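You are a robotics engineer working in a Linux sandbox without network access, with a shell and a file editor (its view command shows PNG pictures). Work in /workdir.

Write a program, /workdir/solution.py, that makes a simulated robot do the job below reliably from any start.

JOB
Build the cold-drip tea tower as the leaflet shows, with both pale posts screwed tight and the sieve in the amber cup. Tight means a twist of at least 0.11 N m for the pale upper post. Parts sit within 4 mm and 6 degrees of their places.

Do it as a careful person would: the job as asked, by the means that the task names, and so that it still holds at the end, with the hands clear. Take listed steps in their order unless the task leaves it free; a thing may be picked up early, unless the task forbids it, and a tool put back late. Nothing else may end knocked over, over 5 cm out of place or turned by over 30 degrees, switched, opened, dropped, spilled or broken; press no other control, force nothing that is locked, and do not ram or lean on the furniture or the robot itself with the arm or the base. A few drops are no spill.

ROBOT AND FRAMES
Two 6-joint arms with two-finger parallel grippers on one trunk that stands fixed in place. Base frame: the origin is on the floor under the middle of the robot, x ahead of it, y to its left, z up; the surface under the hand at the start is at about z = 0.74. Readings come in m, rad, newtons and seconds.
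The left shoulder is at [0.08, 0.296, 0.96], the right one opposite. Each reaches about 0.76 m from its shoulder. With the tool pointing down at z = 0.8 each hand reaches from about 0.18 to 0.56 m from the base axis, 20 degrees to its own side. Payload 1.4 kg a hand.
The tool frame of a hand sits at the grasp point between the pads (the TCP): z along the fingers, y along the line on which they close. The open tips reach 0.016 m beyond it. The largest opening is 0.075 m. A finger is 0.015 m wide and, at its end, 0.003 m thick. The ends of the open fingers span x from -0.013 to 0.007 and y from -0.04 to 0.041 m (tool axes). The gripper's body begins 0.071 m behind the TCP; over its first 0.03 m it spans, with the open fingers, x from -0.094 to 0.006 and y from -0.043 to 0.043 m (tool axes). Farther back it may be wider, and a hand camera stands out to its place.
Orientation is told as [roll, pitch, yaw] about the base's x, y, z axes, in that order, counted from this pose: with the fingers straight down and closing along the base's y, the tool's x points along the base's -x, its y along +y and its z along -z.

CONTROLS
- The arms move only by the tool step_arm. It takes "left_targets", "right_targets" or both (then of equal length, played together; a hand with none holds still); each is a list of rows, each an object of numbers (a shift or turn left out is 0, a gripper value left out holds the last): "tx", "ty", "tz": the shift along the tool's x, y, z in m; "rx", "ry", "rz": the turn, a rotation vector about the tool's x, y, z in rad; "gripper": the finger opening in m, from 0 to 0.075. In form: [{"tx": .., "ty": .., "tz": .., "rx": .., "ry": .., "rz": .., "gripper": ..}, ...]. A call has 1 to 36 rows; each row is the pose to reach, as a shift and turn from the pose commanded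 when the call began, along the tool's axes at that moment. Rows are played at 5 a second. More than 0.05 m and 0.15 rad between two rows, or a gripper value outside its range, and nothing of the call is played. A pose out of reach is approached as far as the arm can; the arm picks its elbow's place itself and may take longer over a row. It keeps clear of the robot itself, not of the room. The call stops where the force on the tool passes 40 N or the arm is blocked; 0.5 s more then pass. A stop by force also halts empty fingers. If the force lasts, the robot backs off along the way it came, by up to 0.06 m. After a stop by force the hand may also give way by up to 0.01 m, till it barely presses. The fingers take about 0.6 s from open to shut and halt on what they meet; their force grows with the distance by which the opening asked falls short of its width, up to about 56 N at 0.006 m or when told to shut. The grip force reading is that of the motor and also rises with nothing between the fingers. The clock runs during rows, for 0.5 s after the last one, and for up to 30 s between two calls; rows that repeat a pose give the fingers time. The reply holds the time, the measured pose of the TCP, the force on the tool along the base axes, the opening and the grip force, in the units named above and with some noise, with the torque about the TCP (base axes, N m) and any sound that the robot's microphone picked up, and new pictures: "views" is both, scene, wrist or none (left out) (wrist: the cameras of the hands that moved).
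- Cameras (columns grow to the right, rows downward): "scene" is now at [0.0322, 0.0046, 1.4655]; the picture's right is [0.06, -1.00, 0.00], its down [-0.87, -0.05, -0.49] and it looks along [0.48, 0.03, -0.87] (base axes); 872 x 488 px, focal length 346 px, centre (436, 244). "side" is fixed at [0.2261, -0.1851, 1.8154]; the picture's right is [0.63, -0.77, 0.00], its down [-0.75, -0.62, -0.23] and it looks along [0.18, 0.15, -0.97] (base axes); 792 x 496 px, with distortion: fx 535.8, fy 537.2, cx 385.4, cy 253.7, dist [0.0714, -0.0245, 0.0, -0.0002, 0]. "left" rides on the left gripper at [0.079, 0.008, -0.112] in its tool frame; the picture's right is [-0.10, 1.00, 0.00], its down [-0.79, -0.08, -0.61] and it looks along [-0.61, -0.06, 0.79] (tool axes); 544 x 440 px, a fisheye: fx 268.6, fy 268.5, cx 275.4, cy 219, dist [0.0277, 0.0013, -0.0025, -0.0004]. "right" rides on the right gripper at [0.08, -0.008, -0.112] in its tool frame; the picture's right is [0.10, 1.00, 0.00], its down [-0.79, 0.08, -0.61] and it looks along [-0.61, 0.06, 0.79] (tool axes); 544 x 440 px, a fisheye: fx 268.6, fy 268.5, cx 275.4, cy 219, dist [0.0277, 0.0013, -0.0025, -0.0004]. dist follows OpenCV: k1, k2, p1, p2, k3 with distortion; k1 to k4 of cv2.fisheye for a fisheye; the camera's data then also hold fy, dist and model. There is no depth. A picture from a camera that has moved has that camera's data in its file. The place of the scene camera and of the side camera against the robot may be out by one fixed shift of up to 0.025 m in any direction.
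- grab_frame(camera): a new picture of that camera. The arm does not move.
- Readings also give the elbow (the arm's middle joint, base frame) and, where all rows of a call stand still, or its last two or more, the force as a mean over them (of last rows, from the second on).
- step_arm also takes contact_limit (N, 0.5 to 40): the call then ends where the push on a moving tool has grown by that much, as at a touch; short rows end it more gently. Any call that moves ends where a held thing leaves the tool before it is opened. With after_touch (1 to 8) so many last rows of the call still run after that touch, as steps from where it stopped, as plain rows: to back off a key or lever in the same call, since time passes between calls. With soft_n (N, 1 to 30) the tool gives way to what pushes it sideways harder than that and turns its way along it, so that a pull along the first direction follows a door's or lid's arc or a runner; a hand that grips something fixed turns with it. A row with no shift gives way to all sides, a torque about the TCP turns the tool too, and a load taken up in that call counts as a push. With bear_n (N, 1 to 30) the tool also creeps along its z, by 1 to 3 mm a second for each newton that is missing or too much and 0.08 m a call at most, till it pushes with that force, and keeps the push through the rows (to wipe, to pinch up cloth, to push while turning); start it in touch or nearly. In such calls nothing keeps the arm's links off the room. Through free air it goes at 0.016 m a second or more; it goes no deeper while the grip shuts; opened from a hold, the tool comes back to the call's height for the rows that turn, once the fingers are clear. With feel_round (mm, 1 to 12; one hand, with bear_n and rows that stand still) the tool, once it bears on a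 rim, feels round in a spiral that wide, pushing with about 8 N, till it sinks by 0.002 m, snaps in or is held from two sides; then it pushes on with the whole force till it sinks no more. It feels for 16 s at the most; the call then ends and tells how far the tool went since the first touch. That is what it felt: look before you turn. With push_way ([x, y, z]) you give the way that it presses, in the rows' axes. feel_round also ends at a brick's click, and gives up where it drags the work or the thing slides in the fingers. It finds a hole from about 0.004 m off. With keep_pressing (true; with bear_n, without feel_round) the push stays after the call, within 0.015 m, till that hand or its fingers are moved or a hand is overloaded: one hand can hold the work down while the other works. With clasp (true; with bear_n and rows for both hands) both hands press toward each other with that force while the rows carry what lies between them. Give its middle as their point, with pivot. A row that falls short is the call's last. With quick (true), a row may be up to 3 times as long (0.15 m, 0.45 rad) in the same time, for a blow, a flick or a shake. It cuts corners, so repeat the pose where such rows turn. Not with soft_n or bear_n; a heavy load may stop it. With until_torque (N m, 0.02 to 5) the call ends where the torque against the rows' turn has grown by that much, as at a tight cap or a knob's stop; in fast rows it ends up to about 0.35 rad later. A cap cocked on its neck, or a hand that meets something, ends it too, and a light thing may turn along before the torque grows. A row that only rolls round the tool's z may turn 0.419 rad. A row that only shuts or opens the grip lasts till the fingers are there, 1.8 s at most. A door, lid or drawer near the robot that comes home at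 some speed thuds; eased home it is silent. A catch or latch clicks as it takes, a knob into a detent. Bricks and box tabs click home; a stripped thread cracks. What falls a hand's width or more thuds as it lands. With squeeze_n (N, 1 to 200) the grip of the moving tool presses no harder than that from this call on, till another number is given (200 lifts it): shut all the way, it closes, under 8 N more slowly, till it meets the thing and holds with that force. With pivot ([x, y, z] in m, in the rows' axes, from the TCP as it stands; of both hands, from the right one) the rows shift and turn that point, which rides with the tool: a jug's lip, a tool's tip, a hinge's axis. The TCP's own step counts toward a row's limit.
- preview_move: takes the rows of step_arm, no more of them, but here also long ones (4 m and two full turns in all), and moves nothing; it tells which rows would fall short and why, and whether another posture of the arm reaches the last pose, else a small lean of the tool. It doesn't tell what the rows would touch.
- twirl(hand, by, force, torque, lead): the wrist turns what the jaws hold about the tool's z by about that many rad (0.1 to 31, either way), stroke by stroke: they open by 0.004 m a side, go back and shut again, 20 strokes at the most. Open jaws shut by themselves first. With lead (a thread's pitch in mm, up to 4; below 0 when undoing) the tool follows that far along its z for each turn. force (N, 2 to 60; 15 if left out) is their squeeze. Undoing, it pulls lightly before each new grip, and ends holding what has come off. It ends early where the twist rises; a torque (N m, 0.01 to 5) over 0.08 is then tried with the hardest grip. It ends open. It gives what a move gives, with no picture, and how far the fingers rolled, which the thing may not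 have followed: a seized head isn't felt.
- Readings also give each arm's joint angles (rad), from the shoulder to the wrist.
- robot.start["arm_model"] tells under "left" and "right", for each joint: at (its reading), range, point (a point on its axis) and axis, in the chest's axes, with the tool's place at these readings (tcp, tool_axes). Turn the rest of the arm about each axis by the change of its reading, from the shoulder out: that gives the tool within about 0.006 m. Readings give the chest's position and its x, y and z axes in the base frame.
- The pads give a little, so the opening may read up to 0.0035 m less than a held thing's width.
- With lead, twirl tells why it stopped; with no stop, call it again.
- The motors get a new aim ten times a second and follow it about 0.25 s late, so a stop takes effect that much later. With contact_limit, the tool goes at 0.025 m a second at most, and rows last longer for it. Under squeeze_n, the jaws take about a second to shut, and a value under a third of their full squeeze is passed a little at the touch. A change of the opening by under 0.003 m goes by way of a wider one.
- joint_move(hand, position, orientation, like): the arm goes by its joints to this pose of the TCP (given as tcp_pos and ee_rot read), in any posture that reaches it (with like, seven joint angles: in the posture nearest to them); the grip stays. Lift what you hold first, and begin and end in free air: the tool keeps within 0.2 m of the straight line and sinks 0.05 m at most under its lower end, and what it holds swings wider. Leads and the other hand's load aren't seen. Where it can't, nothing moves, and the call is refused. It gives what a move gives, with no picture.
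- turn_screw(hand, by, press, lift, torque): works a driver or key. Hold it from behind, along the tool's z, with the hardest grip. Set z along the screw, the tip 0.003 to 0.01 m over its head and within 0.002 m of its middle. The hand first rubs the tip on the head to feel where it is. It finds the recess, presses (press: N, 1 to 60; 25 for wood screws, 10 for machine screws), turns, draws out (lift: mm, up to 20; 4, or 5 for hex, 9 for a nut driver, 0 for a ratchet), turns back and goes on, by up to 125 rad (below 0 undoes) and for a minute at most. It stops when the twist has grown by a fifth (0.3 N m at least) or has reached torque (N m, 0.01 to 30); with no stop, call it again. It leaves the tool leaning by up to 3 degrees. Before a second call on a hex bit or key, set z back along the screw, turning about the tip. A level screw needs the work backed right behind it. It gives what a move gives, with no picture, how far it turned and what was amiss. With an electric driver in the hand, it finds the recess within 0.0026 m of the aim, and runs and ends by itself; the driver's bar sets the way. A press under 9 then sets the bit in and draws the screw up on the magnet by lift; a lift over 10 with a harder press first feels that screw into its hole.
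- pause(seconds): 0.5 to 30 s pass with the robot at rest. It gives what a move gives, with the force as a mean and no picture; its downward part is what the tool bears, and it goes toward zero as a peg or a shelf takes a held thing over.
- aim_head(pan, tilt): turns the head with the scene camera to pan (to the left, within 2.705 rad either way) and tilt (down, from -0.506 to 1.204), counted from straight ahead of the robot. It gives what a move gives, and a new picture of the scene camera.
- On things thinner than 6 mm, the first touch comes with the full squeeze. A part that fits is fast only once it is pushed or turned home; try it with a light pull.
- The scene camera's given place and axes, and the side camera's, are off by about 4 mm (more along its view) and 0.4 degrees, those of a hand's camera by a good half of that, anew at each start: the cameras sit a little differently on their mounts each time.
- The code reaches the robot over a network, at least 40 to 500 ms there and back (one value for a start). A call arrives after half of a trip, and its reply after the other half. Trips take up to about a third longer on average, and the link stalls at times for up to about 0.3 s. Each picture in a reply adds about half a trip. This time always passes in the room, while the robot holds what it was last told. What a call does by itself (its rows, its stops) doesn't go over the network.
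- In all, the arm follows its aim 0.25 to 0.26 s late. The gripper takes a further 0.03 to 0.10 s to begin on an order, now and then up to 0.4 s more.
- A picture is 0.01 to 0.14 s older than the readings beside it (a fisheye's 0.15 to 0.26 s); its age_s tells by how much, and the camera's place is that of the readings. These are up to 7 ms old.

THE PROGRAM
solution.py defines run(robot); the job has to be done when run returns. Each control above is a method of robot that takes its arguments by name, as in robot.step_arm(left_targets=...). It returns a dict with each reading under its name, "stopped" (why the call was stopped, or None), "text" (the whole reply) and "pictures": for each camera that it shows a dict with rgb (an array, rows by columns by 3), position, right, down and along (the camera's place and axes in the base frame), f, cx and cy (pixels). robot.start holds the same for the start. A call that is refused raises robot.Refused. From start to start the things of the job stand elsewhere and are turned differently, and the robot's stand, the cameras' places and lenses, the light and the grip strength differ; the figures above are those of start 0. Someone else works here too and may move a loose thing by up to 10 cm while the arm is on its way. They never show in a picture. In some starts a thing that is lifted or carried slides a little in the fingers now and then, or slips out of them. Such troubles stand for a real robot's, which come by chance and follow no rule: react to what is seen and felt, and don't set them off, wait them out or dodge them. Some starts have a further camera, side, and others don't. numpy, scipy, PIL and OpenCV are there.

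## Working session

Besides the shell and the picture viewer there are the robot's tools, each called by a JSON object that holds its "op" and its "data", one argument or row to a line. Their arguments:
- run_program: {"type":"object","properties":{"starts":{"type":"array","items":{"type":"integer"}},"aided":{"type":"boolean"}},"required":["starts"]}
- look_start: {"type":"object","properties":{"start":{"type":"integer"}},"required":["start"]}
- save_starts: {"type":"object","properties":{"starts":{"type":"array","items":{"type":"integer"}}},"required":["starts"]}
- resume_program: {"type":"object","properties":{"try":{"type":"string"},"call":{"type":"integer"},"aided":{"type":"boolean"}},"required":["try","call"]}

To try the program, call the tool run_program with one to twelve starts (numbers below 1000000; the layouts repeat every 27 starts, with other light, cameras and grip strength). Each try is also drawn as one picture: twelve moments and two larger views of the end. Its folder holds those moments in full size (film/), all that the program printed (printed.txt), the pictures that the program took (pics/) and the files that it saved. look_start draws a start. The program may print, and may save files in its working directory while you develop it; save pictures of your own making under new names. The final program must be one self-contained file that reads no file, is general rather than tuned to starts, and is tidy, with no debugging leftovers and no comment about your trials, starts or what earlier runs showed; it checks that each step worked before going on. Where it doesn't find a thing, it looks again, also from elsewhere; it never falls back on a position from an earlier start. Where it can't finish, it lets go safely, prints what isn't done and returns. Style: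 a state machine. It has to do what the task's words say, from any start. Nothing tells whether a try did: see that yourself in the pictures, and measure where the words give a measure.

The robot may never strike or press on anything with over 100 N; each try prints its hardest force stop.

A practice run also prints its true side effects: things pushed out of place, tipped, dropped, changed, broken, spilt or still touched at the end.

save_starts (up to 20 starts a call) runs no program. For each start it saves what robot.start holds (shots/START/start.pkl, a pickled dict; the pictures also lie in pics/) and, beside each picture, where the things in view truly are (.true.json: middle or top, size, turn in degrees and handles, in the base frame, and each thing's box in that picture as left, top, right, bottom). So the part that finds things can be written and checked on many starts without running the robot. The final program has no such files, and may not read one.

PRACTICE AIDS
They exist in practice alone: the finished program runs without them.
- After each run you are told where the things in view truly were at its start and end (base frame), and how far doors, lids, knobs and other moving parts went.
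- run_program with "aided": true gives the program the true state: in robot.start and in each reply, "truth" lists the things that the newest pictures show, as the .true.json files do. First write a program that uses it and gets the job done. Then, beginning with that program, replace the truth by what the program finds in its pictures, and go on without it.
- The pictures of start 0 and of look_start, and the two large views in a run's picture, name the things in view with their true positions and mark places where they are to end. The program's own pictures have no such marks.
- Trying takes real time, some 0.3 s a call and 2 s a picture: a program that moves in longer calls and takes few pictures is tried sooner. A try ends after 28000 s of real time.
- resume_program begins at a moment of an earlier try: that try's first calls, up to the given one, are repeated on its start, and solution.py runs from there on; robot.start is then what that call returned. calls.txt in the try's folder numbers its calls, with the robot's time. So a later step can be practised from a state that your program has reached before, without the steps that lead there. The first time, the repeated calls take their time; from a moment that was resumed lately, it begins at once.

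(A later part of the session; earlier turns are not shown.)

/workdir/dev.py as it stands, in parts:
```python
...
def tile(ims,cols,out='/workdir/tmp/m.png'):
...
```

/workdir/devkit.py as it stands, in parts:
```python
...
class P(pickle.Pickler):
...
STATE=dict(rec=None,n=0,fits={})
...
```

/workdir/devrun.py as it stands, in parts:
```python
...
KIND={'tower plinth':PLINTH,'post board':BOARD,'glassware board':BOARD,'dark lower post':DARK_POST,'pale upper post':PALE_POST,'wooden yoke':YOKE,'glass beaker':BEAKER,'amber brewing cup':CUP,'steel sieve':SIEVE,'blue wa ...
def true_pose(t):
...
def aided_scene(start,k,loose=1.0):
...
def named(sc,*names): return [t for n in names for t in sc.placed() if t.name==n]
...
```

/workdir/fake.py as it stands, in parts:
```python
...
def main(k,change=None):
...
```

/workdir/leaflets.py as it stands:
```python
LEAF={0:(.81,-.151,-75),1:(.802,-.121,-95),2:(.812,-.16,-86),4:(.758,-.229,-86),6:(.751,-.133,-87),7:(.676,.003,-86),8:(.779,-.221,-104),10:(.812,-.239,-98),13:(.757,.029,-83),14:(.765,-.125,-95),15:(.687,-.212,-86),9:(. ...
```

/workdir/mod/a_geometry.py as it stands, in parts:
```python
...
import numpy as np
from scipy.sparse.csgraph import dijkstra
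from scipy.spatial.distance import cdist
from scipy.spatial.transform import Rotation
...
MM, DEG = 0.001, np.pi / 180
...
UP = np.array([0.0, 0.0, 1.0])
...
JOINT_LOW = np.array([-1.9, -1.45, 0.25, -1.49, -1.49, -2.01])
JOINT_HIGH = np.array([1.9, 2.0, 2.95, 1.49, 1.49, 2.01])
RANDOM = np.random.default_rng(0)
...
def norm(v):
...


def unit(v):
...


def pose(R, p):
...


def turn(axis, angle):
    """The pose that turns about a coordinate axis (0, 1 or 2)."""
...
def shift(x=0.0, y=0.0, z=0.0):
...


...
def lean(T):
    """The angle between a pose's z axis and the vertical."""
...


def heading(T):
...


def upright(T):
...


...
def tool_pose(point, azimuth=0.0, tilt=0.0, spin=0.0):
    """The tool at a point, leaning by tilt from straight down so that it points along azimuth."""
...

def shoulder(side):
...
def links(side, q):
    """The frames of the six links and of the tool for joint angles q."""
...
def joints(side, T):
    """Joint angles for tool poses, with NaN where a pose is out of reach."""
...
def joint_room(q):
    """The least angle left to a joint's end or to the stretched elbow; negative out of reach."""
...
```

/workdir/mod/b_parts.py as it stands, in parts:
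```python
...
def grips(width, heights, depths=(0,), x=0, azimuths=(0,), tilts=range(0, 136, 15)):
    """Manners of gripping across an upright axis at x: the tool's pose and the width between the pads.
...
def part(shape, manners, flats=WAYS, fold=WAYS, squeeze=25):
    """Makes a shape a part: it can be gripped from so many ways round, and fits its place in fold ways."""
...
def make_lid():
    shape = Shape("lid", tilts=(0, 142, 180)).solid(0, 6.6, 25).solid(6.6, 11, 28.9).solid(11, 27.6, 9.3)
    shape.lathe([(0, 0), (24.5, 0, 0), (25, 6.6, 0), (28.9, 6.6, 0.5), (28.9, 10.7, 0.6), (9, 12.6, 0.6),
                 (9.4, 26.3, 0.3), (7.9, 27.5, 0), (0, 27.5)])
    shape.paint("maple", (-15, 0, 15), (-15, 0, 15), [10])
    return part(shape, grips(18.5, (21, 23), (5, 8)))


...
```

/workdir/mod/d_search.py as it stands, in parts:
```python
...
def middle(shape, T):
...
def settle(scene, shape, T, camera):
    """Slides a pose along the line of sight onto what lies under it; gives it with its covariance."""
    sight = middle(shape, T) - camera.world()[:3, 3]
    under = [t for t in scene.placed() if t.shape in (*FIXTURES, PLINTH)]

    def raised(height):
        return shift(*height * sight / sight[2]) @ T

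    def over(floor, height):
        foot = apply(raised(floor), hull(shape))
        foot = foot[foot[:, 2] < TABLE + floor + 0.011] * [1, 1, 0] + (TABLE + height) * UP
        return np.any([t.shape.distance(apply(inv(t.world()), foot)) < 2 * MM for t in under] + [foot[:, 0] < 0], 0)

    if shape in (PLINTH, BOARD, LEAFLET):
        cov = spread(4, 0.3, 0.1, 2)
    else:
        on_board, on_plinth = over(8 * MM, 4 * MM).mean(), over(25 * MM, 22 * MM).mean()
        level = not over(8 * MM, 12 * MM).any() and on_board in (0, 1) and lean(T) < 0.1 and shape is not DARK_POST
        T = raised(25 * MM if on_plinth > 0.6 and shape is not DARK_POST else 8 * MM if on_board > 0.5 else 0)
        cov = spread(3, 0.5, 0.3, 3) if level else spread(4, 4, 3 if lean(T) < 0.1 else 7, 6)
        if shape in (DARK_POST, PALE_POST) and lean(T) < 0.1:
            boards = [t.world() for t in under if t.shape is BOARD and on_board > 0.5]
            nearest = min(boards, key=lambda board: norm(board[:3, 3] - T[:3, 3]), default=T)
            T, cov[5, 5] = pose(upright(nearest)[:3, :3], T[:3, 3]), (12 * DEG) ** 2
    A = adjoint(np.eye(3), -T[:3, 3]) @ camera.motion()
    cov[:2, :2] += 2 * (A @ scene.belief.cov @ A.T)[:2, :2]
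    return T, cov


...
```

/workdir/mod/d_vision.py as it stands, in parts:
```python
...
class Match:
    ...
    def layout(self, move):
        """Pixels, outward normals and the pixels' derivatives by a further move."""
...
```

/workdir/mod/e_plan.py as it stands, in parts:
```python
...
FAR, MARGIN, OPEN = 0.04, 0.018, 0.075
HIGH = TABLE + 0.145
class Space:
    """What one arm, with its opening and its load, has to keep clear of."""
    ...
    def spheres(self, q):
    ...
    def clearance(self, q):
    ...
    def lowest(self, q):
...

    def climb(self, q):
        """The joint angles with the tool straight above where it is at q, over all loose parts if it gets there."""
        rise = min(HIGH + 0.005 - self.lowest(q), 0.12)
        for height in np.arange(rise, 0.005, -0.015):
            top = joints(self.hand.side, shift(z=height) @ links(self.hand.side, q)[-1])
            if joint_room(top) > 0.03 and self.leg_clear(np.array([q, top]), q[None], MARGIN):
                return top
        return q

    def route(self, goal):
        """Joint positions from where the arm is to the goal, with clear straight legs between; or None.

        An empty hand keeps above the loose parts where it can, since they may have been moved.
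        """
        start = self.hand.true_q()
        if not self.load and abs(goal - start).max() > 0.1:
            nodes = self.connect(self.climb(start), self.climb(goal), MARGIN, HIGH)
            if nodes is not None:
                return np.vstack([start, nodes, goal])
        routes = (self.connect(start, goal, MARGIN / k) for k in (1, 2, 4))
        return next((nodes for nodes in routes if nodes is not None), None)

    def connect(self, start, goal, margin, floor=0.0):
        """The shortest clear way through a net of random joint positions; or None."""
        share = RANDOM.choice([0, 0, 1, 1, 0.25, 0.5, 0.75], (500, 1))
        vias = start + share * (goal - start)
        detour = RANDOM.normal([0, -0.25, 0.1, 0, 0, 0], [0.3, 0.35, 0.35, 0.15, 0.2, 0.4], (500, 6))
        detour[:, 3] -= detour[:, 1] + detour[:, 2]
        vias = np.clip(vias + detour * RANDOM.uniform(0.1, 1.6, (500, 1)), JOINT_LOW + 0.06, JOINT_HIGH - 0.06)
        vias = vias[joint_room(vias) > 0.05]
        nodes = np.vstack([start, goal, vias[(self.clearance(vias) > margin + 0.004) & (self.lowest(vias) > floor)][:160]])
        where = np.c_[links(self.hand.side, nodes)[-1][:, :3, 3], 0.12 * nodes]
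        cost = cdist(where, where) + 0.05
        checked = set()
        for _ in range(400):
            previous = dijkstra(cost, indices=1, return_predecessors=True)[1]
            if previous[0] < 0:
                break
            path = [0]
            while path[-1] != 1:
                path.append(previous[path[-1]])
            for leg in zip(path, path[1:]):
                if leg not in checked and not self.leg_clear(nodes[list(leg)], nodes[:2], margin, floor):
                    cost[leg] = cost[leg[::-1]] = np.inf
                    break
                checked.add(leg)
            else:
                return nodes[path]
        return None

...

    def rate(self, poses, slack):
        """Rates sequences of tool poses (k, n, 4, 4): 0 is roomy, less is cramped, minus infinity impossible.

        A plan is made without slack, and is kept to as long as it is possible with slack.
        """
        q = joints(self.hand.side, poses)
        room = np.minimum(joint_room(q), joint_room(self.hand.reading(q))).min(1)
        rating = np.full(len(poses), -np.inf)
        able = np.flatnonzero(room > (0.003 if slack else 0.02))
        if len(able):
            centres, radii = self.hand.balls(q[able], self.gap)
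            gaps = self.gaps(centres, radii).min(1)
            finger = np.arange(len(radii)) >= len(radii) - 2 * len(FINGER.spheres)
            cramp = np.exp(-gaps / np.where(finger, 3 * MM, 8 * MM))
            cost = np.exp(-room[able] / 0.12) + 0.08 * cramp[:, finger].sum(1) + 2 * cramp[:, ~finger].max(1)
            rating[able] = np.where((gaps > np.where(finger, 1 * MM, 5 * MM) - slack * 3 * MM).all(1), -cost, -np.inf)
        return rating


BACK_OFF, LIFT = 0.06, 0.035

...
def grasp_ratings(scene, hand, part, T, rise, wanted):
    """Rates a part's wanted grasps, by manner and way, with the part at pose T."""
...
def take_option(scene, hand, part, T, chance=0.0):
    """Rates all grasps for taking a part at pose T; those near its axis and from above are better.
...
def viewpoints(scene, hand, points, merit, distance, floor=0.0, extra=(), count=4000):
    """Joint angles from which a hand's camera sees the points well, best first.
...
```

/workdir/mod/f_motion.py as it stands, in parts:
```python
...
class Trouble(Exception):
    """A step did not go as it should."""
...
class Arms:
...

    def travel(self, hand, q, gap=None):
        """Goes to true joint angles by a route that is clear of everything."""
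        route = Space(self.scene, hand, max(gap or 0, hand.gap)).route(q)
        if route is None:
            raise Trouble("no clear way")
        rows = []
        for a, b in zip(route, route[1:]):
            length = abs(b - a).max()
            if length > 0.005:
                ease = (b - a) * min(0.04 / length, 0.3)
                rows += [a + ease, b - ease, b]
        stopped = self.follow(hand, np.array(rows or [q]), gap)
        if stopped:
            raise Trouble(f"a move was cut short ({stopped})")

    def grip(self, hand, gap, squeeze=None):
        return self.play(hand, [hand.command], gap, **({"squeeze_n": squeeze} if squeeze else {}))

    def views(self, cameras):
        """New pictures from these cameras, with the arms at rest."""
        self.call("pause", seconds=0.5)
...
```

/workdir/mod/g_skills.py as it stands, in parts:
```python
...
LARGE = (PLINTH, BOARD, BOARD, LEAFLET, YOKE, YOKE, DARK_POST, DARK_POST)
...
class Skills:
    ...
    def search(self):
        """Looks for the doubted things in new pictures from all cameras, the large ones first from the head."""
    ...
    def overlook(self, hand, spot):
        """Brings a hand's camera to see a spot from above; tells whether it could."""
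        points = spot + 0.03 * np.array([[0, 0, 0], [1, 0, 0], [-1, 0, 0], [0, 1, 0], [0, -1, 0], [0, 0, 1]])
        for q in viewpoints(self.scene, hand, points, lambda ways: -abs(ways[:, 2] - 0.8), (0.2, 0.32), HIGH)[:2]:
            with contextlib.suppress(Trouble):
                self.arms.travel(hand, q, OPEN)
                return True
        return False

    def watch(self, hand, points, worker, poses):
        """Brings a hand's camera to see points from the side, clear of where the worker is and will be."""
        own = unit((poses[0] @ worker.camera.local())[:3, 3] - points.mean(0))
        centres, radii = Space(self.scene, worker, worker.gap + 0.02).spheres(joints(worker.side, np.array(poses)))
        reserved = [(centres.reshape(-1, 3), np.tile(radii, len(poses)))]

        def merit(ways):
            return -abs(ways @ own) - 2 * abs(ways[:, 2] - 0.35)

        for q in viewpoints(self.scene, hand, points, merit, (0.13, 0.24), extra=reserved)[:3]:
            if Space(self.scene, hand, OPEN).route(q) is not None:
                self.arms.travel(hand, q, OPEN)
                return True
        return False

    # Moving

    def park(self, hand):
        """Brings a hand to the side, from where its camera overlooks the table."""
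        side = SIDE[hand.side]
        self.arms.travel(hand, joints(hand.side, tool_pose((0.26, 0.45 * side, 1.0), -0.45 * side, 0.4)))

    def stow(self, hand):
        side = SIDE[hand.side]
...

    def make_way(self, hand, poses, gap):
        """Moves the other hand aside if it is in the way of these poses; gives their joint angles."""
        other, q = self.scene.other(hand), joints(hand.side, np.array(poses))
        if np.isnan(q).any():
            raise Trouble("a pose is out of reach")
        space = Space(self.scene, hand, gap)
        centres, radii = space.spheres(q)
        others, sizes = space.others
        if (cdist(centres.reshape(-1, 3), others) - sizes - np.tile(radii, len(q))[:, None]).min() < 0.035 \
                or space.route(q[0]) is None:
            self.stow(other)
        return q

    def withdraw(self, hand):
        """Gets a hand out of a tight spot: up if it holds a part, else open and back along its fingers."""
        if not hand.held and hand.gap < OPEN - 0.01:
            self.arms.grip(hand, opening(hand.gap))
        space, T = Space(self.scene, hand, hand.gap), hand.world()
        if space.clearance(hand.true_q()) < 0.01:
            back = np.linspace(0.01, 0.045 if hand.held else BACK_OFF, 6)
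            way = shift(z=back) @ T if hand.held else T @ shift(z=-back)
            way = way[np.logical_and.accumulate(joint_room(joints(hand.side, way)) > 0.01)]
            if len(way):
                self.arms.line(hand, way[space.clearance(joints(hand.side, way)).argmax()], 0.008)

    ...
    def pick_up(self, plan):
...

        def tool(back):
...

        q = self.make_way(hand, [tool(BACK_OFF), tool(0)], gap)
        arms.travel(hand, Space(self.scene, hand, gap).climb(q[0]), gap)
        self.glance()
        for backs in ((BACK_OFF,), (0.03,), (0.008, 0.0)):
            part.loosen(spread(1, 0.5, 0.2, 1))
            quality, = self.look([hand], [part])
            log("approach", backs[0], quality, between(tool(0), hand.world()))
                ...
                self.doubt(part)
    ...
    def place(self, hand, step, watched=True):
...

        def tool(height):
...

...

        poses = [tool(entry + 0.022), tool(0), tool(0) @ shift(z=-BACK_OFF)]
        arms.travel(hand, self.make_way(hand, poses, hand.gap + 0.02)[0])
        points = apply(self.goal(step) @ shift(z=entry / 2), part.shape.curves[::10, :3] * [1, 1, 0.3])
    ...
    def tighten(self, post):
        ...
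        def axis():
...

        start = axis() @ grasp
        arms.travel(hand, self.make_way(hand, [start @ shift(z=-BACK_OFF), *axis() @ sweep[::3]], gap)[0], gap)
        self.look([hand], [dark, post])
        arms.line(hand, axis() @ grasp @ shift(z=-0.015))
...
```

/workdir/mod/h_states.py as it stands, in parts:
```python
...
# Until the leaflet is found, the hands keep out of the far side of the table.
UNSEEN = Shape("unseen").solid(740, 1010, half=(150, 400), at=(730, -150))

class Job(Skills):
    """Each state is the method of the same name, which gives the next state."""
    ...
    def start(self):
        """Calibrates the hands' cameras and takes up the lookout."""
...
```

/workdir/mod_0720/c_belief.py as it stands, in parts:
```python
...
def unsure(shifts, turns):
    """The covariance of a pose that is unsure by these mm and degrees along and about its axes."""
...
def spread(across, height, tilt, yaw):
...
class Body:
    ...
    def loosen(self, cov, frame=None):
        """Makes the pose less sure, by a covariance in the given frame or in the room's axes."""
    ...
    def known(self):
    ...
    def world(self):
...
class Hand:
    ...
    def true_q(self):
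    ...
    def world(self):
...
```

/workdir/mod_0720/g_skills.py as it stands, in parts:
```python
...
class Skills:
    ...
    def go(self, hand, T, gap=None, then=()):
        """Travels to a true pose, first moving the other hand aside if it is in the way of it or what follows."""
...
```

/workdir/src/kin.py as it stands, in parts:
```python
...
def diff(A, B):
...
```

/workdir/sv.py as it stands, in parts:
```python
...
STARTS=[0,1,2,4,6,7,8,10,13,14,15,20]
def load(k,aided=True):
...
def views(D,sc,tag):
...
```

View /workdir/tmp/m.png

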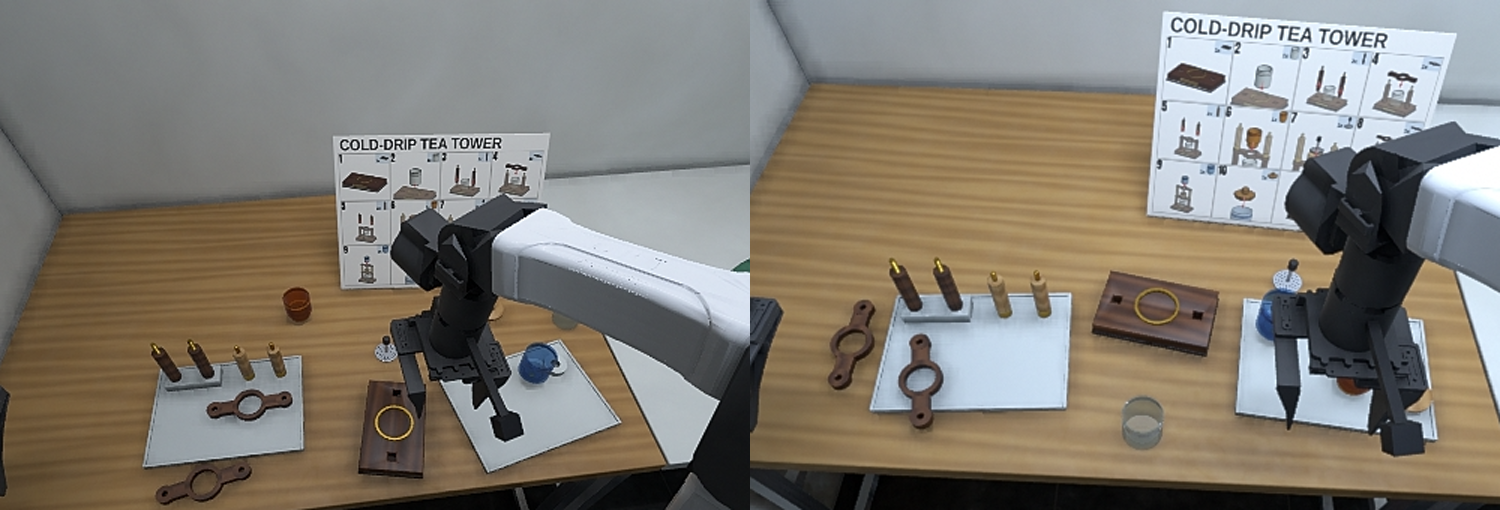

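```bash
cd /workdir; cat > an18.py <<'E'
from fake import *
k=20; sc=aided_scene(pickle.load(open(f'shots/{k}/start.pkl','rb')),k); lid=named(sc,'lid')[0]; P=named(sc,'plinth')[0].world()
G=P@shift(z=(9.5+96.3+(108.3-96.3)+77.6-11.5+66)*MM); print(G[:3,3])
tl=np.round(lean(LID.grasps[:,0]@pose(DOWN,[0,0,0]))/DEG); sp=np.sign(LID.grasps[:,0,2,0])
for h in sc.hands.values():
    t=grasp_ratings(sc,h,lid,G,.027,np.ones(LID.grasps.shape[:2],bool)).max(1); p=take_option(sc,h,lid,lid.world()).ratings.max(1)
    print(h.side,'goal',{(int(a),int(s)):round(t[(tl==a)&(sp==s)].max(),1) for a in np.unique(tl) for s in (-1,1) if ((tl==a)&(sp==s)).any() and np.isfinite(t[(tl==a)&(sp==s)].max())})
    print(h.side,'pick',{(int(a),int(s)):round(p[(tl==a)&(sp==s)].max(),1) for a in np.unique(tl) for s in (-1,1) if ((tl==a)&(sp==s)).any() and np.isfinite(p[(tl==a)&(sp==s)].max())})
for tilt in range(30,80,5):
    for spin in (0,np.pi):
        T=tool_pose(G[:3,3]+[0,0,.023],np.arange(-90,30,5)*DEG,tilt*DEG,spin)@shift(-.003,0,-.008)
        print(tilt,int(spin),[round(joint_room(joints('left',shift(z=z)@T)).max(),3) for z in (0,.012,.027)],round(joint_room(joints('left',T@shift(z=-.06))).max(),3))
E
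python3 an18.py 2>&1 | sed 's/np.float64//g'
```

```text
[0.58 0.01 0.99]
left goal {(60, -1): (-0.2), (75, -1): (-0.1), (90, -1): (-0.2)}
left pick {}
right goal {(60, -1): (-0.2), (75, -1): (-0.1), (90, -1): (-0.2)}
right pick {(15, -1): (-0.2), (15, 1): (-0.3), (30, -1): (-0.2), (30, 1): (-0.4), (45, -1): (-0.3), (45, 1): (-0.7)}
30 0 [(-1.0), (-1.0), (-1.0)] -1.0
30 3 [(-0.43), (-0.457), (-0.558)] -0.492
35 0 [(-1.0), (-1.0), (-1.0)] -1.0
35 3 [(-0.261), (-0.338), (-0.442)] -0.28
40 0 [(-1.0), (-1.0), (-1.0)] -1.0
40 3 [(-0.167), (-0.248), (-0.277)] -0.173
45 0 [(0.06), (-0.011), (-1.0)] 0.144
45 3 [(-0.156), (-0.156), (-0.188)] -0.085
50 0 [(0.211), (0.175), (0.121)] 0.291
50 3 [(-0.058), (-0.093), (-0.185)] -0.075
55 0 [(0.315), (0.288), (0.249)] 0.401
55 3 [(-0.092), (-0.092), (-0.092)] 0.007
60 0 [(0.4), (0.377), (0.345)] 0.493
60 3 [(-0.04), (-0.14), (-0.14)] 0.022
65 0 [(0.471), (0.451), (0.424)] 0.573
65 3 [(-0.038), (-0.038), (-0.038)] -0.021
70 0 [(0.533), (0.515), (0.492)] 0.643
70 3 [(-0.121), (-0.121), (-0.121)] 0.047
75 0 [(0.586), (0.571), (0.55)] 0.705
75 3 [(-0.25), (-0.25), (-0.25)] 0.066
```

```bash
cd /workdir; python3 - <<'E'
def sub(path,a,b,n=1):
    s=open(path).read(); assert s.count(a)>=1,(path,a); open(path,'w').write(s.replace(a,b,n))
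sub('mod/b_parts.py','grips(18.5, (21, 23), (5, 8))','grips(18.5, (21, 23), (5, 8), tilts=(0, 15, 30, 45, 50, 54, 60, 75, 90))')
P='mod/e_plan.py'
sub(P,'''        vias = vias[joint_room(vias) > 0.05]
''','''        for k, tip in enumerate((start, goal)):
            T, far = links(self.hand.side, tip)[-1], RANDOM.exponential(0.06, (3, 60, 1))
            inward = unit((shoulder(self.hand.side) - T[:3, 3]) * [1, 1, 0])
            away = far[0] * inward + far[1] * UP - 0.5 * far[2] * T[:3, 2] + RANDOM.normal(0, 0.02, (60, 3))
            vias[k:240:4] = joints(self.hand.side, shift(*away.T) @ T)
        vias = vias[joint_room(vias) > 0.05]
''')
E
cat > an19.py <<'E'
from fake import *
import fake,e_plan
_c=Space.connect
def connect(self,start,goal,margin,floor=0.):
    t=time.process_time(); r=_c(self,start,goal,margin,floor); t=time.process_time()-t
    if r is None or t>1: print('  ',STATE['job'].todo[:1] and STATE['job'].todo[0].name,self.hand.side,'margin',margin,floor,r is not None,'%.1fs'%t,links(self.hand.side,start)[-1][:3,3],links(self.hand.side,goal)[-1][:3,3],self.clearance(np.array([start,goal]))*1e3,sys._getframe(3).f_code.co_name,sys._getframe(2).f_code.co_name,file=sys.stderr)
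    return r
Space.connect=connect
for k in sys.argv[1:]: main(int(k))
E
(python3 an19.py 1 20 > tmp/fa.txt 2>&1 &); python3 an19.py 26 23 21 2>&1 | cut -c1-220; sleep 25; cut -c1-220 tmp/fa.txt
```

```text
   amber cup right margin 0.018 0.0 True 1.1s [ 0.54 -0.03  0.83] [0.26 0.05 0.93] [ 4.09 22.15] route <genexpr>
   lid right margin 0.018 0.0 True 1.2s [ 0.3  -0.09  0.81] [0.26 0.05 1.05] [35.9  23.07] route <genexpr>
   lid right margin 0.018 0.0 True 1.2s [ 0.3  -0.09  0.81] [0.26 0.05 1.05] [35.9  23.07] route <genexpr>
26 left 0 t787 cpu16 l-0.6 l-0.4 l-0.4 l-0.4 l-0.4 l-0.4 r-1.0 r-0.3 l-0.7 r-0.4 r-0.4 ['left 0.869 180 0', 'left 0.562 180 15'] []
   amber cup left margin 0.018 0.0 False 3.4s [0.7  0.02 0.82] [ 0.3  -0.04  0.81] [ 7.81 21.  ] route <genexpr>
   amber cup left margin 0.009 0.0 False 3.6s [0.7  0.02 0.82] [ 0.3  -0.04  0.81] [ 7.81 21.  ] route <genexpr>
   amber cup left margin 0.0045 0.0 False 3.7s [0.7  0.02 0.82] [ 0.3  -0.04  0.81] [ 7.81 21.  ] route <genexpr>
   amber cup left margin 0.018 0.0 False 3.4s [0.7  0.02 0.82] [ 0.3  -0.04  0.81] [ 7.81 21.  ] route <genexpr>
   amber cup left margin 0.009 0.0 False 3.9s [0.7  0.02 0.82] [ 0.3  -0.04  0.81] [ 7.81 21.  ] route <genexpr>
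   amber cup left margin 0.0045 0.0 False 3.9s [0.7  0.02 0.82] [ 0.3  -0.04  0.81] [ 7.81 21.  ] route <genexpr>
23 left 0 t874 cpu42 r-0.4 l-0.4 l-0.4 l-0.4 l-0.4 l-0.4 l-2.7* l-0.6 r-0.4 l-0.4 r-0.6 r-0.4 ['right 0.701 135 60', 'left 0.505 90 45'] ["'no clear way')"]
   first dark post left margin 0.018 0.0 True 1.4s [0.37 0.44 0.87] [0.4  0.13 0.87] [20.11 23.5 ] route <genexpr>
   amber cup left margin 0.018 0.885 True 1.8s [0.24 0.46 0.99] [ 0.23 -0.    0.83] [40.    8.18] pick_up make_way
   amber cup left margin 0.018 0.885 True 1.7s [0.24 0.46 0.99] [ 0.23 -0.    0.83] [40.    8.18] pick_up travel
   amber cup left margin 0.018 0.0 True 1.1s [ 0.21 -0.04  0.83] [0.41 0.07 0.93] [ 9.79 14.23] route <genexpr>
   lid left margin 0.018 0.885 False 2.4s [0.43 0.18 0.98] [ 0.24 -0.19  0.9 ] [37.35 40.  ] pick_up travel
   lid left margin 0.018 0.0 False 2.6s [0.43 0.18 0.98] [ 0.24 -0.19  0.9 ] [37.35 40.  ] route <genexpr>
   lid left margin 0.009 0.0 False 2.7s [0.43 0.18 0.98] [ 0.24 -0.19  0.9 ] [37.35 40.  ] route <genexpr>
   lid left margin 0.0045 0.0 True 2.5s [0.43 0.18 0.98] [ 0.24 -0.19  0.9 ] [37.35 40.  ] route <genexpr>
21 left 0 t868 cpu31 l-0.4 l-0.4 l-0.4 l-0.4 l-0.4 l-0.4 l-1.8 l-0.4 l-0.7 r-0.5 l-1.4 ['left 0.505 90 45', 'right 0.492 90 60'] []
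   amber cup left margin 0.018 0.0 False 2.4s [ 0.63 -0.08  0.82] [0.56 0.12 0.93] [31.99 10.12] route <genexpr>
   amber cup left margin 0.009 0.0 True 2.0s [ 0.63 -0.08  0.82] [0.56 0.12 0.93] [31.99 10.12] route <genexpr>
   amber cup left margin 0.018 0.0 False 2.3s [ 0.63 -0.08  0.82] [0.56 0.12 0.93] [31.99 20.06] route <genexpr>
   amber cup left margin 0.009 0.0 True 1.5s [ 0.63 -0.08  0.82] [0.56 0.12 0.93] [31.99 20.06] route <genexpr>
   lid left margin 0.018 0.885 False 5.4s [0.54 0.22 0.94] [ 0.31 -0.08  0.89] [40. 29.] pick_up make_way
   lid left margin 0.018 0.0 False 5.1s [0.54 0.22 0.94] [ 0.31 -0.08  0.81] [40. 40.] route <genexpr>
   lid left margin 0.009 0.0 True 2.6s [0.54 0.22 0.94] [ 0.31 -0.08  0.81] [40. 40.] route <genexpr>
   lid left margin 0.018 0.885 False 5.3s [0.54 0.22 0.94] [ 0.31 -0.08  0.89] [40.   25.82] pick_up travel
   lid left margin 0.018 0.0 False 5.5s [0.54 0.22 0.94] [ 0.31 -0.08  0.89] [40.   25.82] route <genexpr>
   lid left margin 0.009 0.0 False 5.2s [0.54 0.22 0.94] [ 0.31 -0.08  0.89] [40.   25.82] route <genexpr>
   lid left margin 0.0045 0.0 False 5.3s [0.54 0.22 0.94] [ 0.31 -0.08  0.89] [40.   25.82] route <genexpr>
1 left 0 t863 cpu56 l-0.4 l-0.4 l-0.4 l-0.5 l-0.5 l-0.4 l-1.7 l-1.3 l-0.8 r-1.2 l-0.5 l-0.5 ['left 0.0993 90 60', 'left 0.507 90 60'] ["'no clear way')"]
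   amber cup right margin 0.018 0.0 False 3.2s [ 0.47 -0.27  0.83] [0.58 0.01 0.93] [34.37  8.95] route <genexpr>
   amber cup right margin 0.009 0.0 True 1.1s [ 0.47 -0.27  0.83] [0.58 0.01 0.93] [34.37  8.95] route <genexpr>
   amber cup right margin 0.018 0.0 True 1.1s [ 0.47 -0.27  0.83] [0.58 0.01 0.93] [34.37 18.74] route <genexpr>
   sieve right margin 0.018 0.0 True 1.7s [ 0.65 -0.2   0.82] [0.58 0.01 0.97] [34.74 21.97] route <genexpr>
20 left 0 t846 cpu23 l-0.5 l-0.5 l-0.5 l-0.7 l-0.5 l-0.6 r-0.9 r-0.9 l-1.6 l-0.9 r-1.1 ['left 0.41 90 60', 'right -0.0547 90 75'] []
```

```bash
cd /workdir; python3 - <<'E'
def sub(path,a,b,n=1):
    s=open(path).read(); assert s.count(a)>=1,(path,a); open(path,'w').write(s.replace(a,b,n))
def cut(path,a,b,new):
    s=open(path).read(); i=s.index(a); j=s.index(b,i); open(path,'w').write(s[:i]+new+s[j:])
P='mod/e_plan.py'
cut(P,'    def climb(self','    def rate(self','''    def climb(self, q):
        """The joint angles with the tool straight above where it is at q, over all loose parts if it gets there."""
        rise, way = min(HIGH + 0.005 - self.lowest(q), 0.12), Way(self, q[None], MARGIN)
        for height in np.arange(rise, 0.005, -0.015):
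            top = joints(self.hand.side, shift(z=height) @ links(self.hand.side, q)[-1])
            if joint_room(top) > 0.03 and way.free(q, top):
                return top
        return q

    def route(self, goal):
        """Joint positions from where the arm is to the goal, with clear straight legs between; or None.

        An empty hand keeps above the loose parts where it can, since they may have been moved.
        """
        start = self.hand.true_q()
        if not self.load and abs(goal - start).max() > 0.1:
            nodes = Way(self, np.array([self.climb(start), self.climb(goal)]), MARGIN, HIGH).find()
            if nodes:
                return [start, *nodes, goal]
        ways = (Way(self, np.array([start, goal]), MARGIN * share).find() for share in (1, 0.7, 0.45))
        return next(filter(None, ways), None)

''')
sub(P,'''BACK_OFF, LIFT''','''class Way:
    """A search for straight legs between two joint positions, its tips, that keep a margin and stay over a floor.

    Near a tip the arm need only do as well as it does there.
    """

    LEVERS = np.array([0.7, 0.7, 0.5, 0.25, 0.2, 0.12])

    def __init__(self, space, tips, margin, floor=0.0):
        self.space, self.tips, self.margin, self.floor = space, tips, margin, floor
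        self.gaps, self.lowest = space.gaps(*space.spheres(tips)), space.lowest(tips)

    def leg(self, a, b):
        return np.linspace(a, b, int(abs(b - a) @ self.LEVERS / 0.02) + 3)[1:]

    def clear(self, q):
        centres, radii = self.space.spheres(q)
        ease = 250 * self.margin ** 2 * norm(q - self.tips[:, None]) - 1.5 * MM
        gaps = np.minimum((self.gaps[:, None] + ease[..., None]).min(0), self.margin)
        floor = np.minimum((self.lowest[:, None] + ease).min(0), self.floor) - 0.005
        return (self.space.gaps(centres, radii) > gaps).all(1) & ((centres[..., 2] - radii).min(1) > floor)

    def free(self, a, b):
        q = self.leg(a, b)
        return self.clear(q[::4]).all() and self.clear(q).all()

    def aim(self, q):
        """A random joint position to head for from q: a shift of the tool in, up and back, or a turn of all joints."""
        side = self.space.hand.side
        if RANDOM.random() < 0.5:
            T, far = links(side, q)[-1], RANDOM.exponential(0.05, 3)
            inward = unit((shoulder(side) - T[:3, 3]) * [1, 1, 0])
            return joints(side, shift(*far[0] * inward + far[1] * UP - far[2] * T[:3, 2] + RANDOM.normal(0, 0.03, 3)) @ T)
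        detour = RANDOM.normal([0, -0.25, 0.1, 0, 0, 0], [0.3, 0.35, 0.35, 0.2, 0.2, 0.4]) * RANDOM.uniform(0.3, 1.6)
        detour[3] -= (detour[1] + detour[2]) * RANDOM.random() ** 0.3
        return np.clip(q + RANDOM.random() * (self.tips[RANDOM.integers(2)] - q) + detour, JOINT_LOW + 0.06, JOINT_HIGH - 0.06)

    def grow(self, tree, q):
        """Adds to a tree of paths one that goes toward q as far as is clear; tells whether it got there."""
        path = tree[norm((np.array([path[-1] for path in tree]) - q) * self.LEVERS).argmin()]
        leg = self.leg(path[-1], q)[:40]
        leg = leg[np.logical_and.accumulate(self.clear(leg))]
        there = len(leg) and np.allclose(leg[-1], q)
        if there or len(leg) > 2:
            tree.append(path + [leg[-1 if there else -2]])
        return there

    def find(self):
        """Grows a tree from each tip until they meet; gives the path between the tips, or None."""
        if self.free(*self.tips):
            return list(self.tips)
        trees = [[[tip]] for tip in self.tips]
        for k in range(900):
            one, other = trees[k % 2], trees[1 - k % 2]
            q, size = self.aim(one[RANDOM.integers(len(one))][-1]), len(one)
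            if joint_room(q) > 0.05:
                self.grow(one, q)
            if len(one) > size and self.grow(other, one[-1][-1]):
                return self.shorten(trees[0][-1] + trees[1][-1][-2::-1])
        return None

    def shorten(self, path):
        for cut in [True] * 25 + [False] * 25:
            if len(path) > 2:
                i, j = np.sort(RANDOM.choice(len(path) - 1, 2, replace=False))
                a = path[i] + cut * RANDOM.random() * (path[i + 1] - path[i])
                b = path[j + 1] + cut * RANDOM.random() * (path[j] - path[j + 1])
                if (j - i > 1 or not cut or len(path) < 5) and self.free(a, b):
                    path = path[:i + 1] + [a, b] * cut + path[j + 1:]
        return path


BACK_OFF, LIFT''')
sub('mod/a_geometry.py','from scipy.sparse.csgraph import dijkstra\n','')
# plan the route once: make_way leaves the test of the route to go()
P='mod/g_skills.py'
cut(P,'    def make_way(','    def withdraw(','''    def go(self, hand, poses, gap=None, above=False):
        """Travels to the first of the poses, or above it; the other hand makes way for all of them."""
        other, q = self.scene.other(hand), joints(hand.side, np.array(poses))
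        if np.isnan(q).any():
            raise Trouble("a pose is out of reach")
        space = Space(self.scene, hand, gap or hand.gap + 0.02)
        centres, radii = space.spheres(np.vstack([np.linspace(hand.true_q(), q[0], 8)[2:], q]))
        others, sizes = space.others
        if (cdist(centres.reshape(-1, 3), others) - sizes - np.tile(radii, len(centres))[:, None]).min() < 0.035:
            self.stow(other)
        goal = Space(self.scene, hand, gap).climb(q[0]) if above else q[0]
        if not self.arms.try_travel(hand, goal, gap):
            self.stow(other)
            self.arms.travel(hand, goal, gap)

''')
sub(P,'''        q = self.make_way(hand, [tool(BACK_OFF), tool(0)], gap)
        arms.travel(hand, Space(self.scene, hand, gap).climb(q[0]), gap)
''','''        self.go(hand, [tool(BACK_OFF), tool(0)], gap, above=True)
''')
sub(P,"arms.travel(hand, self.make_way(hand, poses, hand.gap + 0.02)[0])","self.go(hand, poses)")
sub(P,'''        start = axis() @ grasp
        arms.travel(hand, self.make_way(hand, [start @ shift(z=-BACK_OFF), *axis() @ sweep[::3]], gap)[0], gap)
''','''        self.go(hand, [axis() @ grasp @ shift(z=-BACK_OFF), *axis() @ sweep[::3]], gap)
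''')
cut(P,'        for q in viewpoints(self.scene, hand, points, lambda','    def watch(','''        places = viewpoints(self.scene, hand, points, lambda ways: -abs(ways[:, 2] - 0.8), (0.2, 0.32), HIGH)
        return any(self.arms.try_travel(hand, q, OPEN) for q in places[:2])

''')
cut(P,'        for q in viewpoints(self.scene, hand, points, merit','    # Moving','''        places = viewpoints(self.scene, hand, points, merit, (0.13, 0.24), extra=reserved)
        return any(self.arms.try_travel(hand, q, OPEN) for q in places[:3])

''')
P='mod/f_motion.py'
sub(P,'''    def travel(self, hand, q, gap=None):
        """Goes to true joint angles by a route that is clear of everything."""''','''    def try_travel(self, hand, q, gap=None):
        """Goes to true joint angles by a route that is clear of everything; tells whether there was one."""''')
sub(P,'''            raise Trouble("no clear way")
''','''            return False
''')
sub(P,'''            raise Trouble(f"a move was cut short ({stopped})")
''','''            raise Trouble(f"a move was cut short ({stopped})")
        return True

    def travel(self, hand, q, gap=None):
        if not self.try_travel(hand, q, gap):
            raise Trouble("there is no clear way")
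''')
E
cat > an19.py <<'E'
from fake import *
import fake,e_plan
_c=Way.find
def find(self):
    t=time.process_time(); r=_c(self); t=time.process_time()-t; sp=self.space
    L=r and abs(np.diff(r,axis=0)).max(1).sum()/abs(self.tips[1]-self.tips[0]).max()
    if r is None or t>2 or L>2: print('  ',STATE['job'].todo[:1] and STATE['job'].todo[0].name,sp.hand.side,'margin %.3f'%self.margin,self.floor,r and (len(r),round(L,1)),'%.1fs'%t,*links(sp.hand.side,self.tips)[-1][:,:3,3],sp.clearance(self.tips)*1e3,file=sys.stderr)
    return r
Way.find=find
for k in sys.argv[1:]: main(int(k))
E
(python3 an19.py 1 20 0 > tmp/fa.txt 2>&1 &); python3 an19.py 26 23 21 15 2>&1 | cut -c1-220; sleep 15; cut -c1-220 tmp/fa.txt
```

```text
26 left 0 t791 cpu10 l-0.6 l-0.4 l-0.4 l-0.4 l-0.4 l-0.4 r-1.0 r-0.3 l-0.7 r-0.4 r-0.4 ['left 0.869 180 0', 'left 0.562 180 15'] []
23 left 0 t876 cpu11 r-0.4 l-0.4 l-0.4 l-0.4 l-0.4 l-0.4 l-2.6* l-0.6 r-0.4 l-0.4 r-0.6 r-0.4 ['right 0.734 135 60', 'left 0.505 90 45'] []
   second dark post left margin 0.018 0.0 (5, np.float64(2.1)) 0.2s [0.37 0.38 0.87] [0.42 0.01 0.87] [19.79 23.5 ]
   sieve left margin 0.018 0.0 (4, np.float64(2.3)) 0.1s [ 0.35 -0.13  0.83] [0.41 0.07 0.97] [35.43 21.97]
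21 left 0 t872 cpu10 l-0.4 l-0.4 l-0.4 l-0.4 l-0.4 l-0.4 l-2.0 l-0.4 l-0.7 r-0.5 l-1.4 ['left 0.505 90 45', 'right 0.493 90 60'] []
15 left 0 t895 cpu12 r-0.4 l-0.4 l-0.4 l-0.4 l-0.5 l-0.4 r-0.8 r-0.4 l-2.7* l-0.6 r-0.9 r-0.4 ['right 0.496 90 60', 'left 0.501 90 60'] []
1 left 0 t857 cpu11 l-0.4 l-0.4 l-0.4 l-0.5 l-0.5 l-0.4 l-1.7 l-1.3 l-0.8 r-1.2 l-0.5 ['left 0.11 90 60', 'left 0.506 90 60'] []
   first dark post left margin 0.018 0.0 (4, np.float64(2.9)) 0.1s [0.56 0.31 0.86] [0.59 0.07 0.87] [19.64 23.5 ]
   second pale post left margin 0.018 0.0 (3, np.float64(2.0)) 0.1s [0.57 0.18 0.84] [ 0.57 -0.05  0.95] [34.72 21.75]
   sieve right margin 0.018 0.0 (4, np.float64(2.8)) 0.1s [ 0.65 -0.2   0.82] [0.58 0.01 0.97] [34.74 21.97]
20 left 0 t901 cpu10 l-0.5 l-0.5 l-0.5 l-0.7 l-0.5 l-0.6 r-0.9 r-0.9 l-1.6 l-0.9 r-1.1 ['left 0.41 90 60', 'right -0.173 45 75'] []
0 left 0 t909 cpu11 r-0.6 l-0.4 l-0.5 l-0.6 l-0.4 l-0.6 l-1.0 r-0.8 l-3.0* l-0.7 r-0.7 l-0.7 ['left 0.506 90 60', 'right 0.425 90 75'] []
```

```bash
cd /workdir; cat > an15.py <<'E'
import os; os.environ['OMP_NUM_THREADS']=os.environ['OPENBLAS_NUM_THREADS']='1'
from sv import *
from h_states import *
import d_search
def truth(k):
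    L=[(KIND[t['name']],true_pose(t),t) for t in layout(k) if 'leaflet' not in t['name']]
    return L+([(LEAFLET,shift(*LEAF[k][:2],.74)@turn(2,LEAF[k][2]*DEG),dict(tilt=0))] if k in LEAF else [])
def err(sh,T,L):
    return min([(norm(middle(sh,T)-middle(sh,U))*1e3,(lean(T)/DEG-t['tilt'])) for s,U,t in L if s is sh],default=(0,0))
class R: pass
M={}
def lg(*w):
    if w[0]=='find': M[sys._getframe(1).f_locals['thing']]=w[2]
d_search.log=lg
for k in [STARTS[int(a)] for a in sys.argv[1:]]:
    t0=time.time(); D=pickle.load(open(f'runs/020_start{k}/data.pkl','rb')); r=R(); r.start=D['start']; job=Job(r); sc=job.scene; L=truth(k)
    job.arms.call=lambda *a,**kw:dict(pictures=dict(scene=D['shots'][0]['pic'])); job.park=lambda h:0; job.start()
    job.arms.views=lambda c:views(D,sc,0); job.search(); line=''
    for t in sc.things[:-1]:
        e=err(t.shape,t.world(),L) if t.known() else (99,0)
        line+=' %s%s%s%2.0f'%('!!' if e[0]>(30 if t.shape in LARGE else 20) or abs(e[1])>15 else '',t.name[:3],'?' if t in job.doubted else ' ',M.get(t,0)*100)
    print('%2d'%k,line,'t%.0f'%(time.time()-t0),[round(heading(t.world())/DEG) for t in named(sc,'rack','stand','dark post','pale post')],flush=True)
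E
(python3 an15.py 0 1 2 3 4 5 > tmp/fa.txt 2>&1 &); python3 an15.py 6 7 8 9 10 11 2>&1 | cut -c1-250; sleep 10; cut -c1-250 tmp/fa.txt
```

```text
 8  pli 70 boa 80 boa 77 !!lea?45 yok 78 yok 76 dar 67 dar 65 rac  0 sta  0 blu?61 amb 62 pal 73 pal 71 bea?58 !!sie?52 lid?57 t44 [-89, -90, 93, 91, 96, 95]
10  pli 63 boa 84 boa 77 !!lea?45 yok 81 yok 78 dar 69 dar 67 rac  0 sta  0 blu?52 amb 64 pal 74 pal 69 !!bea?45 sie 70 lid 63 t21 [-94, -90, -96, -93, -89, -111]
13  pli 75 boa 89 boa 74 !!lea?45 yok 81 yok 81 dar 67 dar 65 rac  0 sta  0 blu 66 amb 64 pal 72 pal 72 bea 70 sie 83 lid 63 t15 [-90, -86, 92, 92, 95, 90]
14  pli 74 boa 78 boa 71 !!lea 47 yok 75 !!yok?45 dar 65 dar 80 rac  0 sta  0 blu?66 amb?58 pal 76 pal 73 bea 75 !!sie?45 !!lid?45 t23 [-99, -89, -97, -96, -97, -96]
15  pli 80 boa 87 boa 80 !!lea?45 yok 84 yok 75 dar 70 dar 67 rac  0 sta  0 blu?58 amb 67 pal 73 pal 72 bea?59 sie 83 lid?61 t22 [-89, -81, -86, -89, -87, -89]
20  pli 63 boa 67 boa 69 !!lea?45 yok 79 yok 78 dar 70 dar 66 rac  0 sta  0 blu 67 amb 65 pal 73 !!pal?45 bea 64 !!sie?45 lid 64 t26 [-86, -96, 100, 94, 100]
 0  pli 66 boa 77 boa 76 !!lea?45 yok 80 yok 65 dar 69 dar 67 rac  0 sta  0 blu?61 amb 67 pal 67 pal 66 bea?52 !!sie?55 lid?56 t43 [-90, -90, -91, -90, -87, -83]
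 1  pli 63 boa 77 boa 67 !!lea?45 yok 77 yok 65 dar 68 dar 79 rac  0 sta  0 blu?62 !!amb?45 pal 68 pal 67 bea?61 sie?55 lid?48 t26 [-103, -90, -98, -95, -105, -106]
 2  pli 79 boa 81 boa 77 !!lea 51 yok 81 yok 78 dar 69 dar 67 rac  0 sta  0 !!blu?45 !!amb?45 pal 70 pal 69 bea 68 !!sie?45 lid?53 t22 [-90, -97, -90, -90, -85, -87]
 4  pli 77 boa 88 boa 79 !!lea?45 yok 82 yok 79 dar 69 dar 68 rac  0 sta  0 blu?59 amb 65 pal 73 pal 72 bea 67 !!sie?48 lid?50 t24 [-104, -90, 77, 76, 76, 76]
 6  pli 73 boa 83 boa 73 !!lea?45 yok 69 !!yok?45 dar 64 dar 64 rac  0 sta  0 blu?62 amb 70 pal 76 pal 71 bea 69 sie 82 lid 69 t18 [-90, -90, 94, 92, 91, 92]
 7  pli 72 boa 83 boa 64 !!lea?45 yok 69 yok 67 dar 65 dar 78 rac  0 sta  0 blu?63 amb?55 pal 73 pal 73 bea 71 sie 69 lid 62 t20 [-100, -92, 86, 88, 83, 84]
```

```bash
cd /workdir; sed -i 's/UNSEEN = Shape("unseen")/UNSEEN = Shape("unseen", opaque=False)/' mod/h_states.py; (python3 an15.py 0 1 2 3 4 5 > tmp/fa.txt 2>&1 &); python3 an15.py 6 7 8 9 10 11 2>&1 | cut -c1-250; sleep 10; cut -c1-250 tmp/fa.txt
```

```text
 8  pli 74 boa 80 boa 77 lea 78 yok 77 yok 79 dar 70 dar 64 rac  0 sta  0 blu 63 amb 64 pal 71 pal 73 bea 63 sie 83 lid?59 t39 [-89, -90, -84, -89, -85, -85]
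10  pli 73 boa 84 boa 77 lea 80 yok 81 yok 78 dar 70 dar 67 rac  0 sta  0 blu?50 amb 65 pal 74 pal 70 bea 72 sie 70 lid?61 t17 [-94, -90, -95, -93, -89, -110]
13  pli 77 boa 89 boa 74 lea 82 yok 82 yok 81 dar 67 dar 65 rac  0 sta  0 blu 65 amb 65 pal 72 pal 72 bea 69 sie 82 lid 68 t15 [-90, -86, 92, 93, 96, 90]
14  pli 74 boa 77 boa 72 lea 77 yok 75 yok 69 dar 66 dar 80 rac  0 sta  0 blu?66 amb 63 pal 76 pal 74 bea 75 sie 81 !!lid?45 t15 [-99, -89, -97, -96, -96, -96]
15  pli 80 boa 87 boa 80 lea 83 yok 84 yok 76 dar 71 dar 69 rac  0 sta  0 blu?58 amb 68 pal 72 pal 70 bea?59 sie 83 lid?62 t20 [-89, -81, 94, 91, 80, 88]
20  pli 76 boa 77 boa 68 lea 80 yok 79 yok 79 dar 69 dar 67 rac  0 sta  0 blu 68 amb 67 pal 76 pal 74 bea 67 sie 80 lid 64 t15 [-86, -96, 100, 96, 101, 101]
 0  pli 75 boa 77 boa 76 lea 82 yok 80 yok 77 dar 69 dar 68 rac  0 sta  0 blu?62 amb 67 pal 68 pal 67 bea 65 sie 79 lid?57 t43 [-90, -90, -91, -90, -87, -83]
 1  pli 73 boa 77 boa 67 lea 70 yok 77 yok 65 dar 68 dar 78 rac  0 sta  0 blu 63 amb 64 pal 68 pal 67 bea?60 sie?57 lid?52 t21 [-103, -90, -99, -94, -106, -102]
 2  pli 79 boa 81 boa 77 lea 79 yok 81 yok 79 dar 69 dar 66 rac  0 sta  0 blu?61 amb 63 pal 70 pal 69 bea 68 sie 79 lid?53 t17 [-90, -97, -88, -90, -87, -87]
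 4  pli 77 boa 88 boa 79 lea 77 yok 81 yok 79 dar 69 dar 67 rac  0 sta  0 blu?59 amb 65 pal 73 pal 72 bea 66 sie 82 lid?59 t19 [-105, -90, 77, 75, 76, 77]
 6  pli 73 boa 83 boa 73 lea 77 yok 76 yok 69 dar 64 dar 64 rac  0 sta  0 blu 66 amb 70 pal 76 pal 72 bea 68 sie 83 lid 69 t12 [-90, -90, 94, 92, 91, 90]
 7  pli 72 boa 83 boa 79 lea 78 yok 71 yok 67 dar 63 dar 71 rac  0 sta  0 blu?63 amb?54 pal 74 pal 72 bea 69 sie 63 lid?57 t19 [-100, -92, 79, -31, -97, -97]
```

```bash
cd /workdir; python3 - <<'E'
def sub(path,a,b,n=1):
    s=open(path).read(); assert s.count(a)>=1,(path,a); open(path,'w').write(s.replace(a,b,n))
sub('mod/d_search.py','''            T, cov[5, 5] = pose(upright(nearest)[:3, :3], T[:3, 3]), (12 * DEG) ** 2
''','''            T, cov[5, 5] = pose(upright(nearest)[:3, :3], T[:3, 3]), ((2 if boards else 12) * DEG) ** 2
''')
sub('mod/g_skills.py','''            part.loosen(spread(1, 0.5, 0.2, 1))
''','''            ribbed = part.shape in (DARK_POST, PALE_POST) and backs[0] == BACK_OFF
            part.loosen(spread(1, 0.5, 0.2, 1) + unsure((0, 0, 0), (0, 0, 8 * ribbed)), part.world())
''')
E
python3 fake.py 3
```

```text
3 left 0 t840 cpu10 r-0.4 l-0.4 l-0.4 l-0.3 l-0.4 l-0.4 r-0.5 r-0.4 l-0.4 r-0.5 l-0.4 ['left 0.504 90 45', 'right 0.715 135 30'] []
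```

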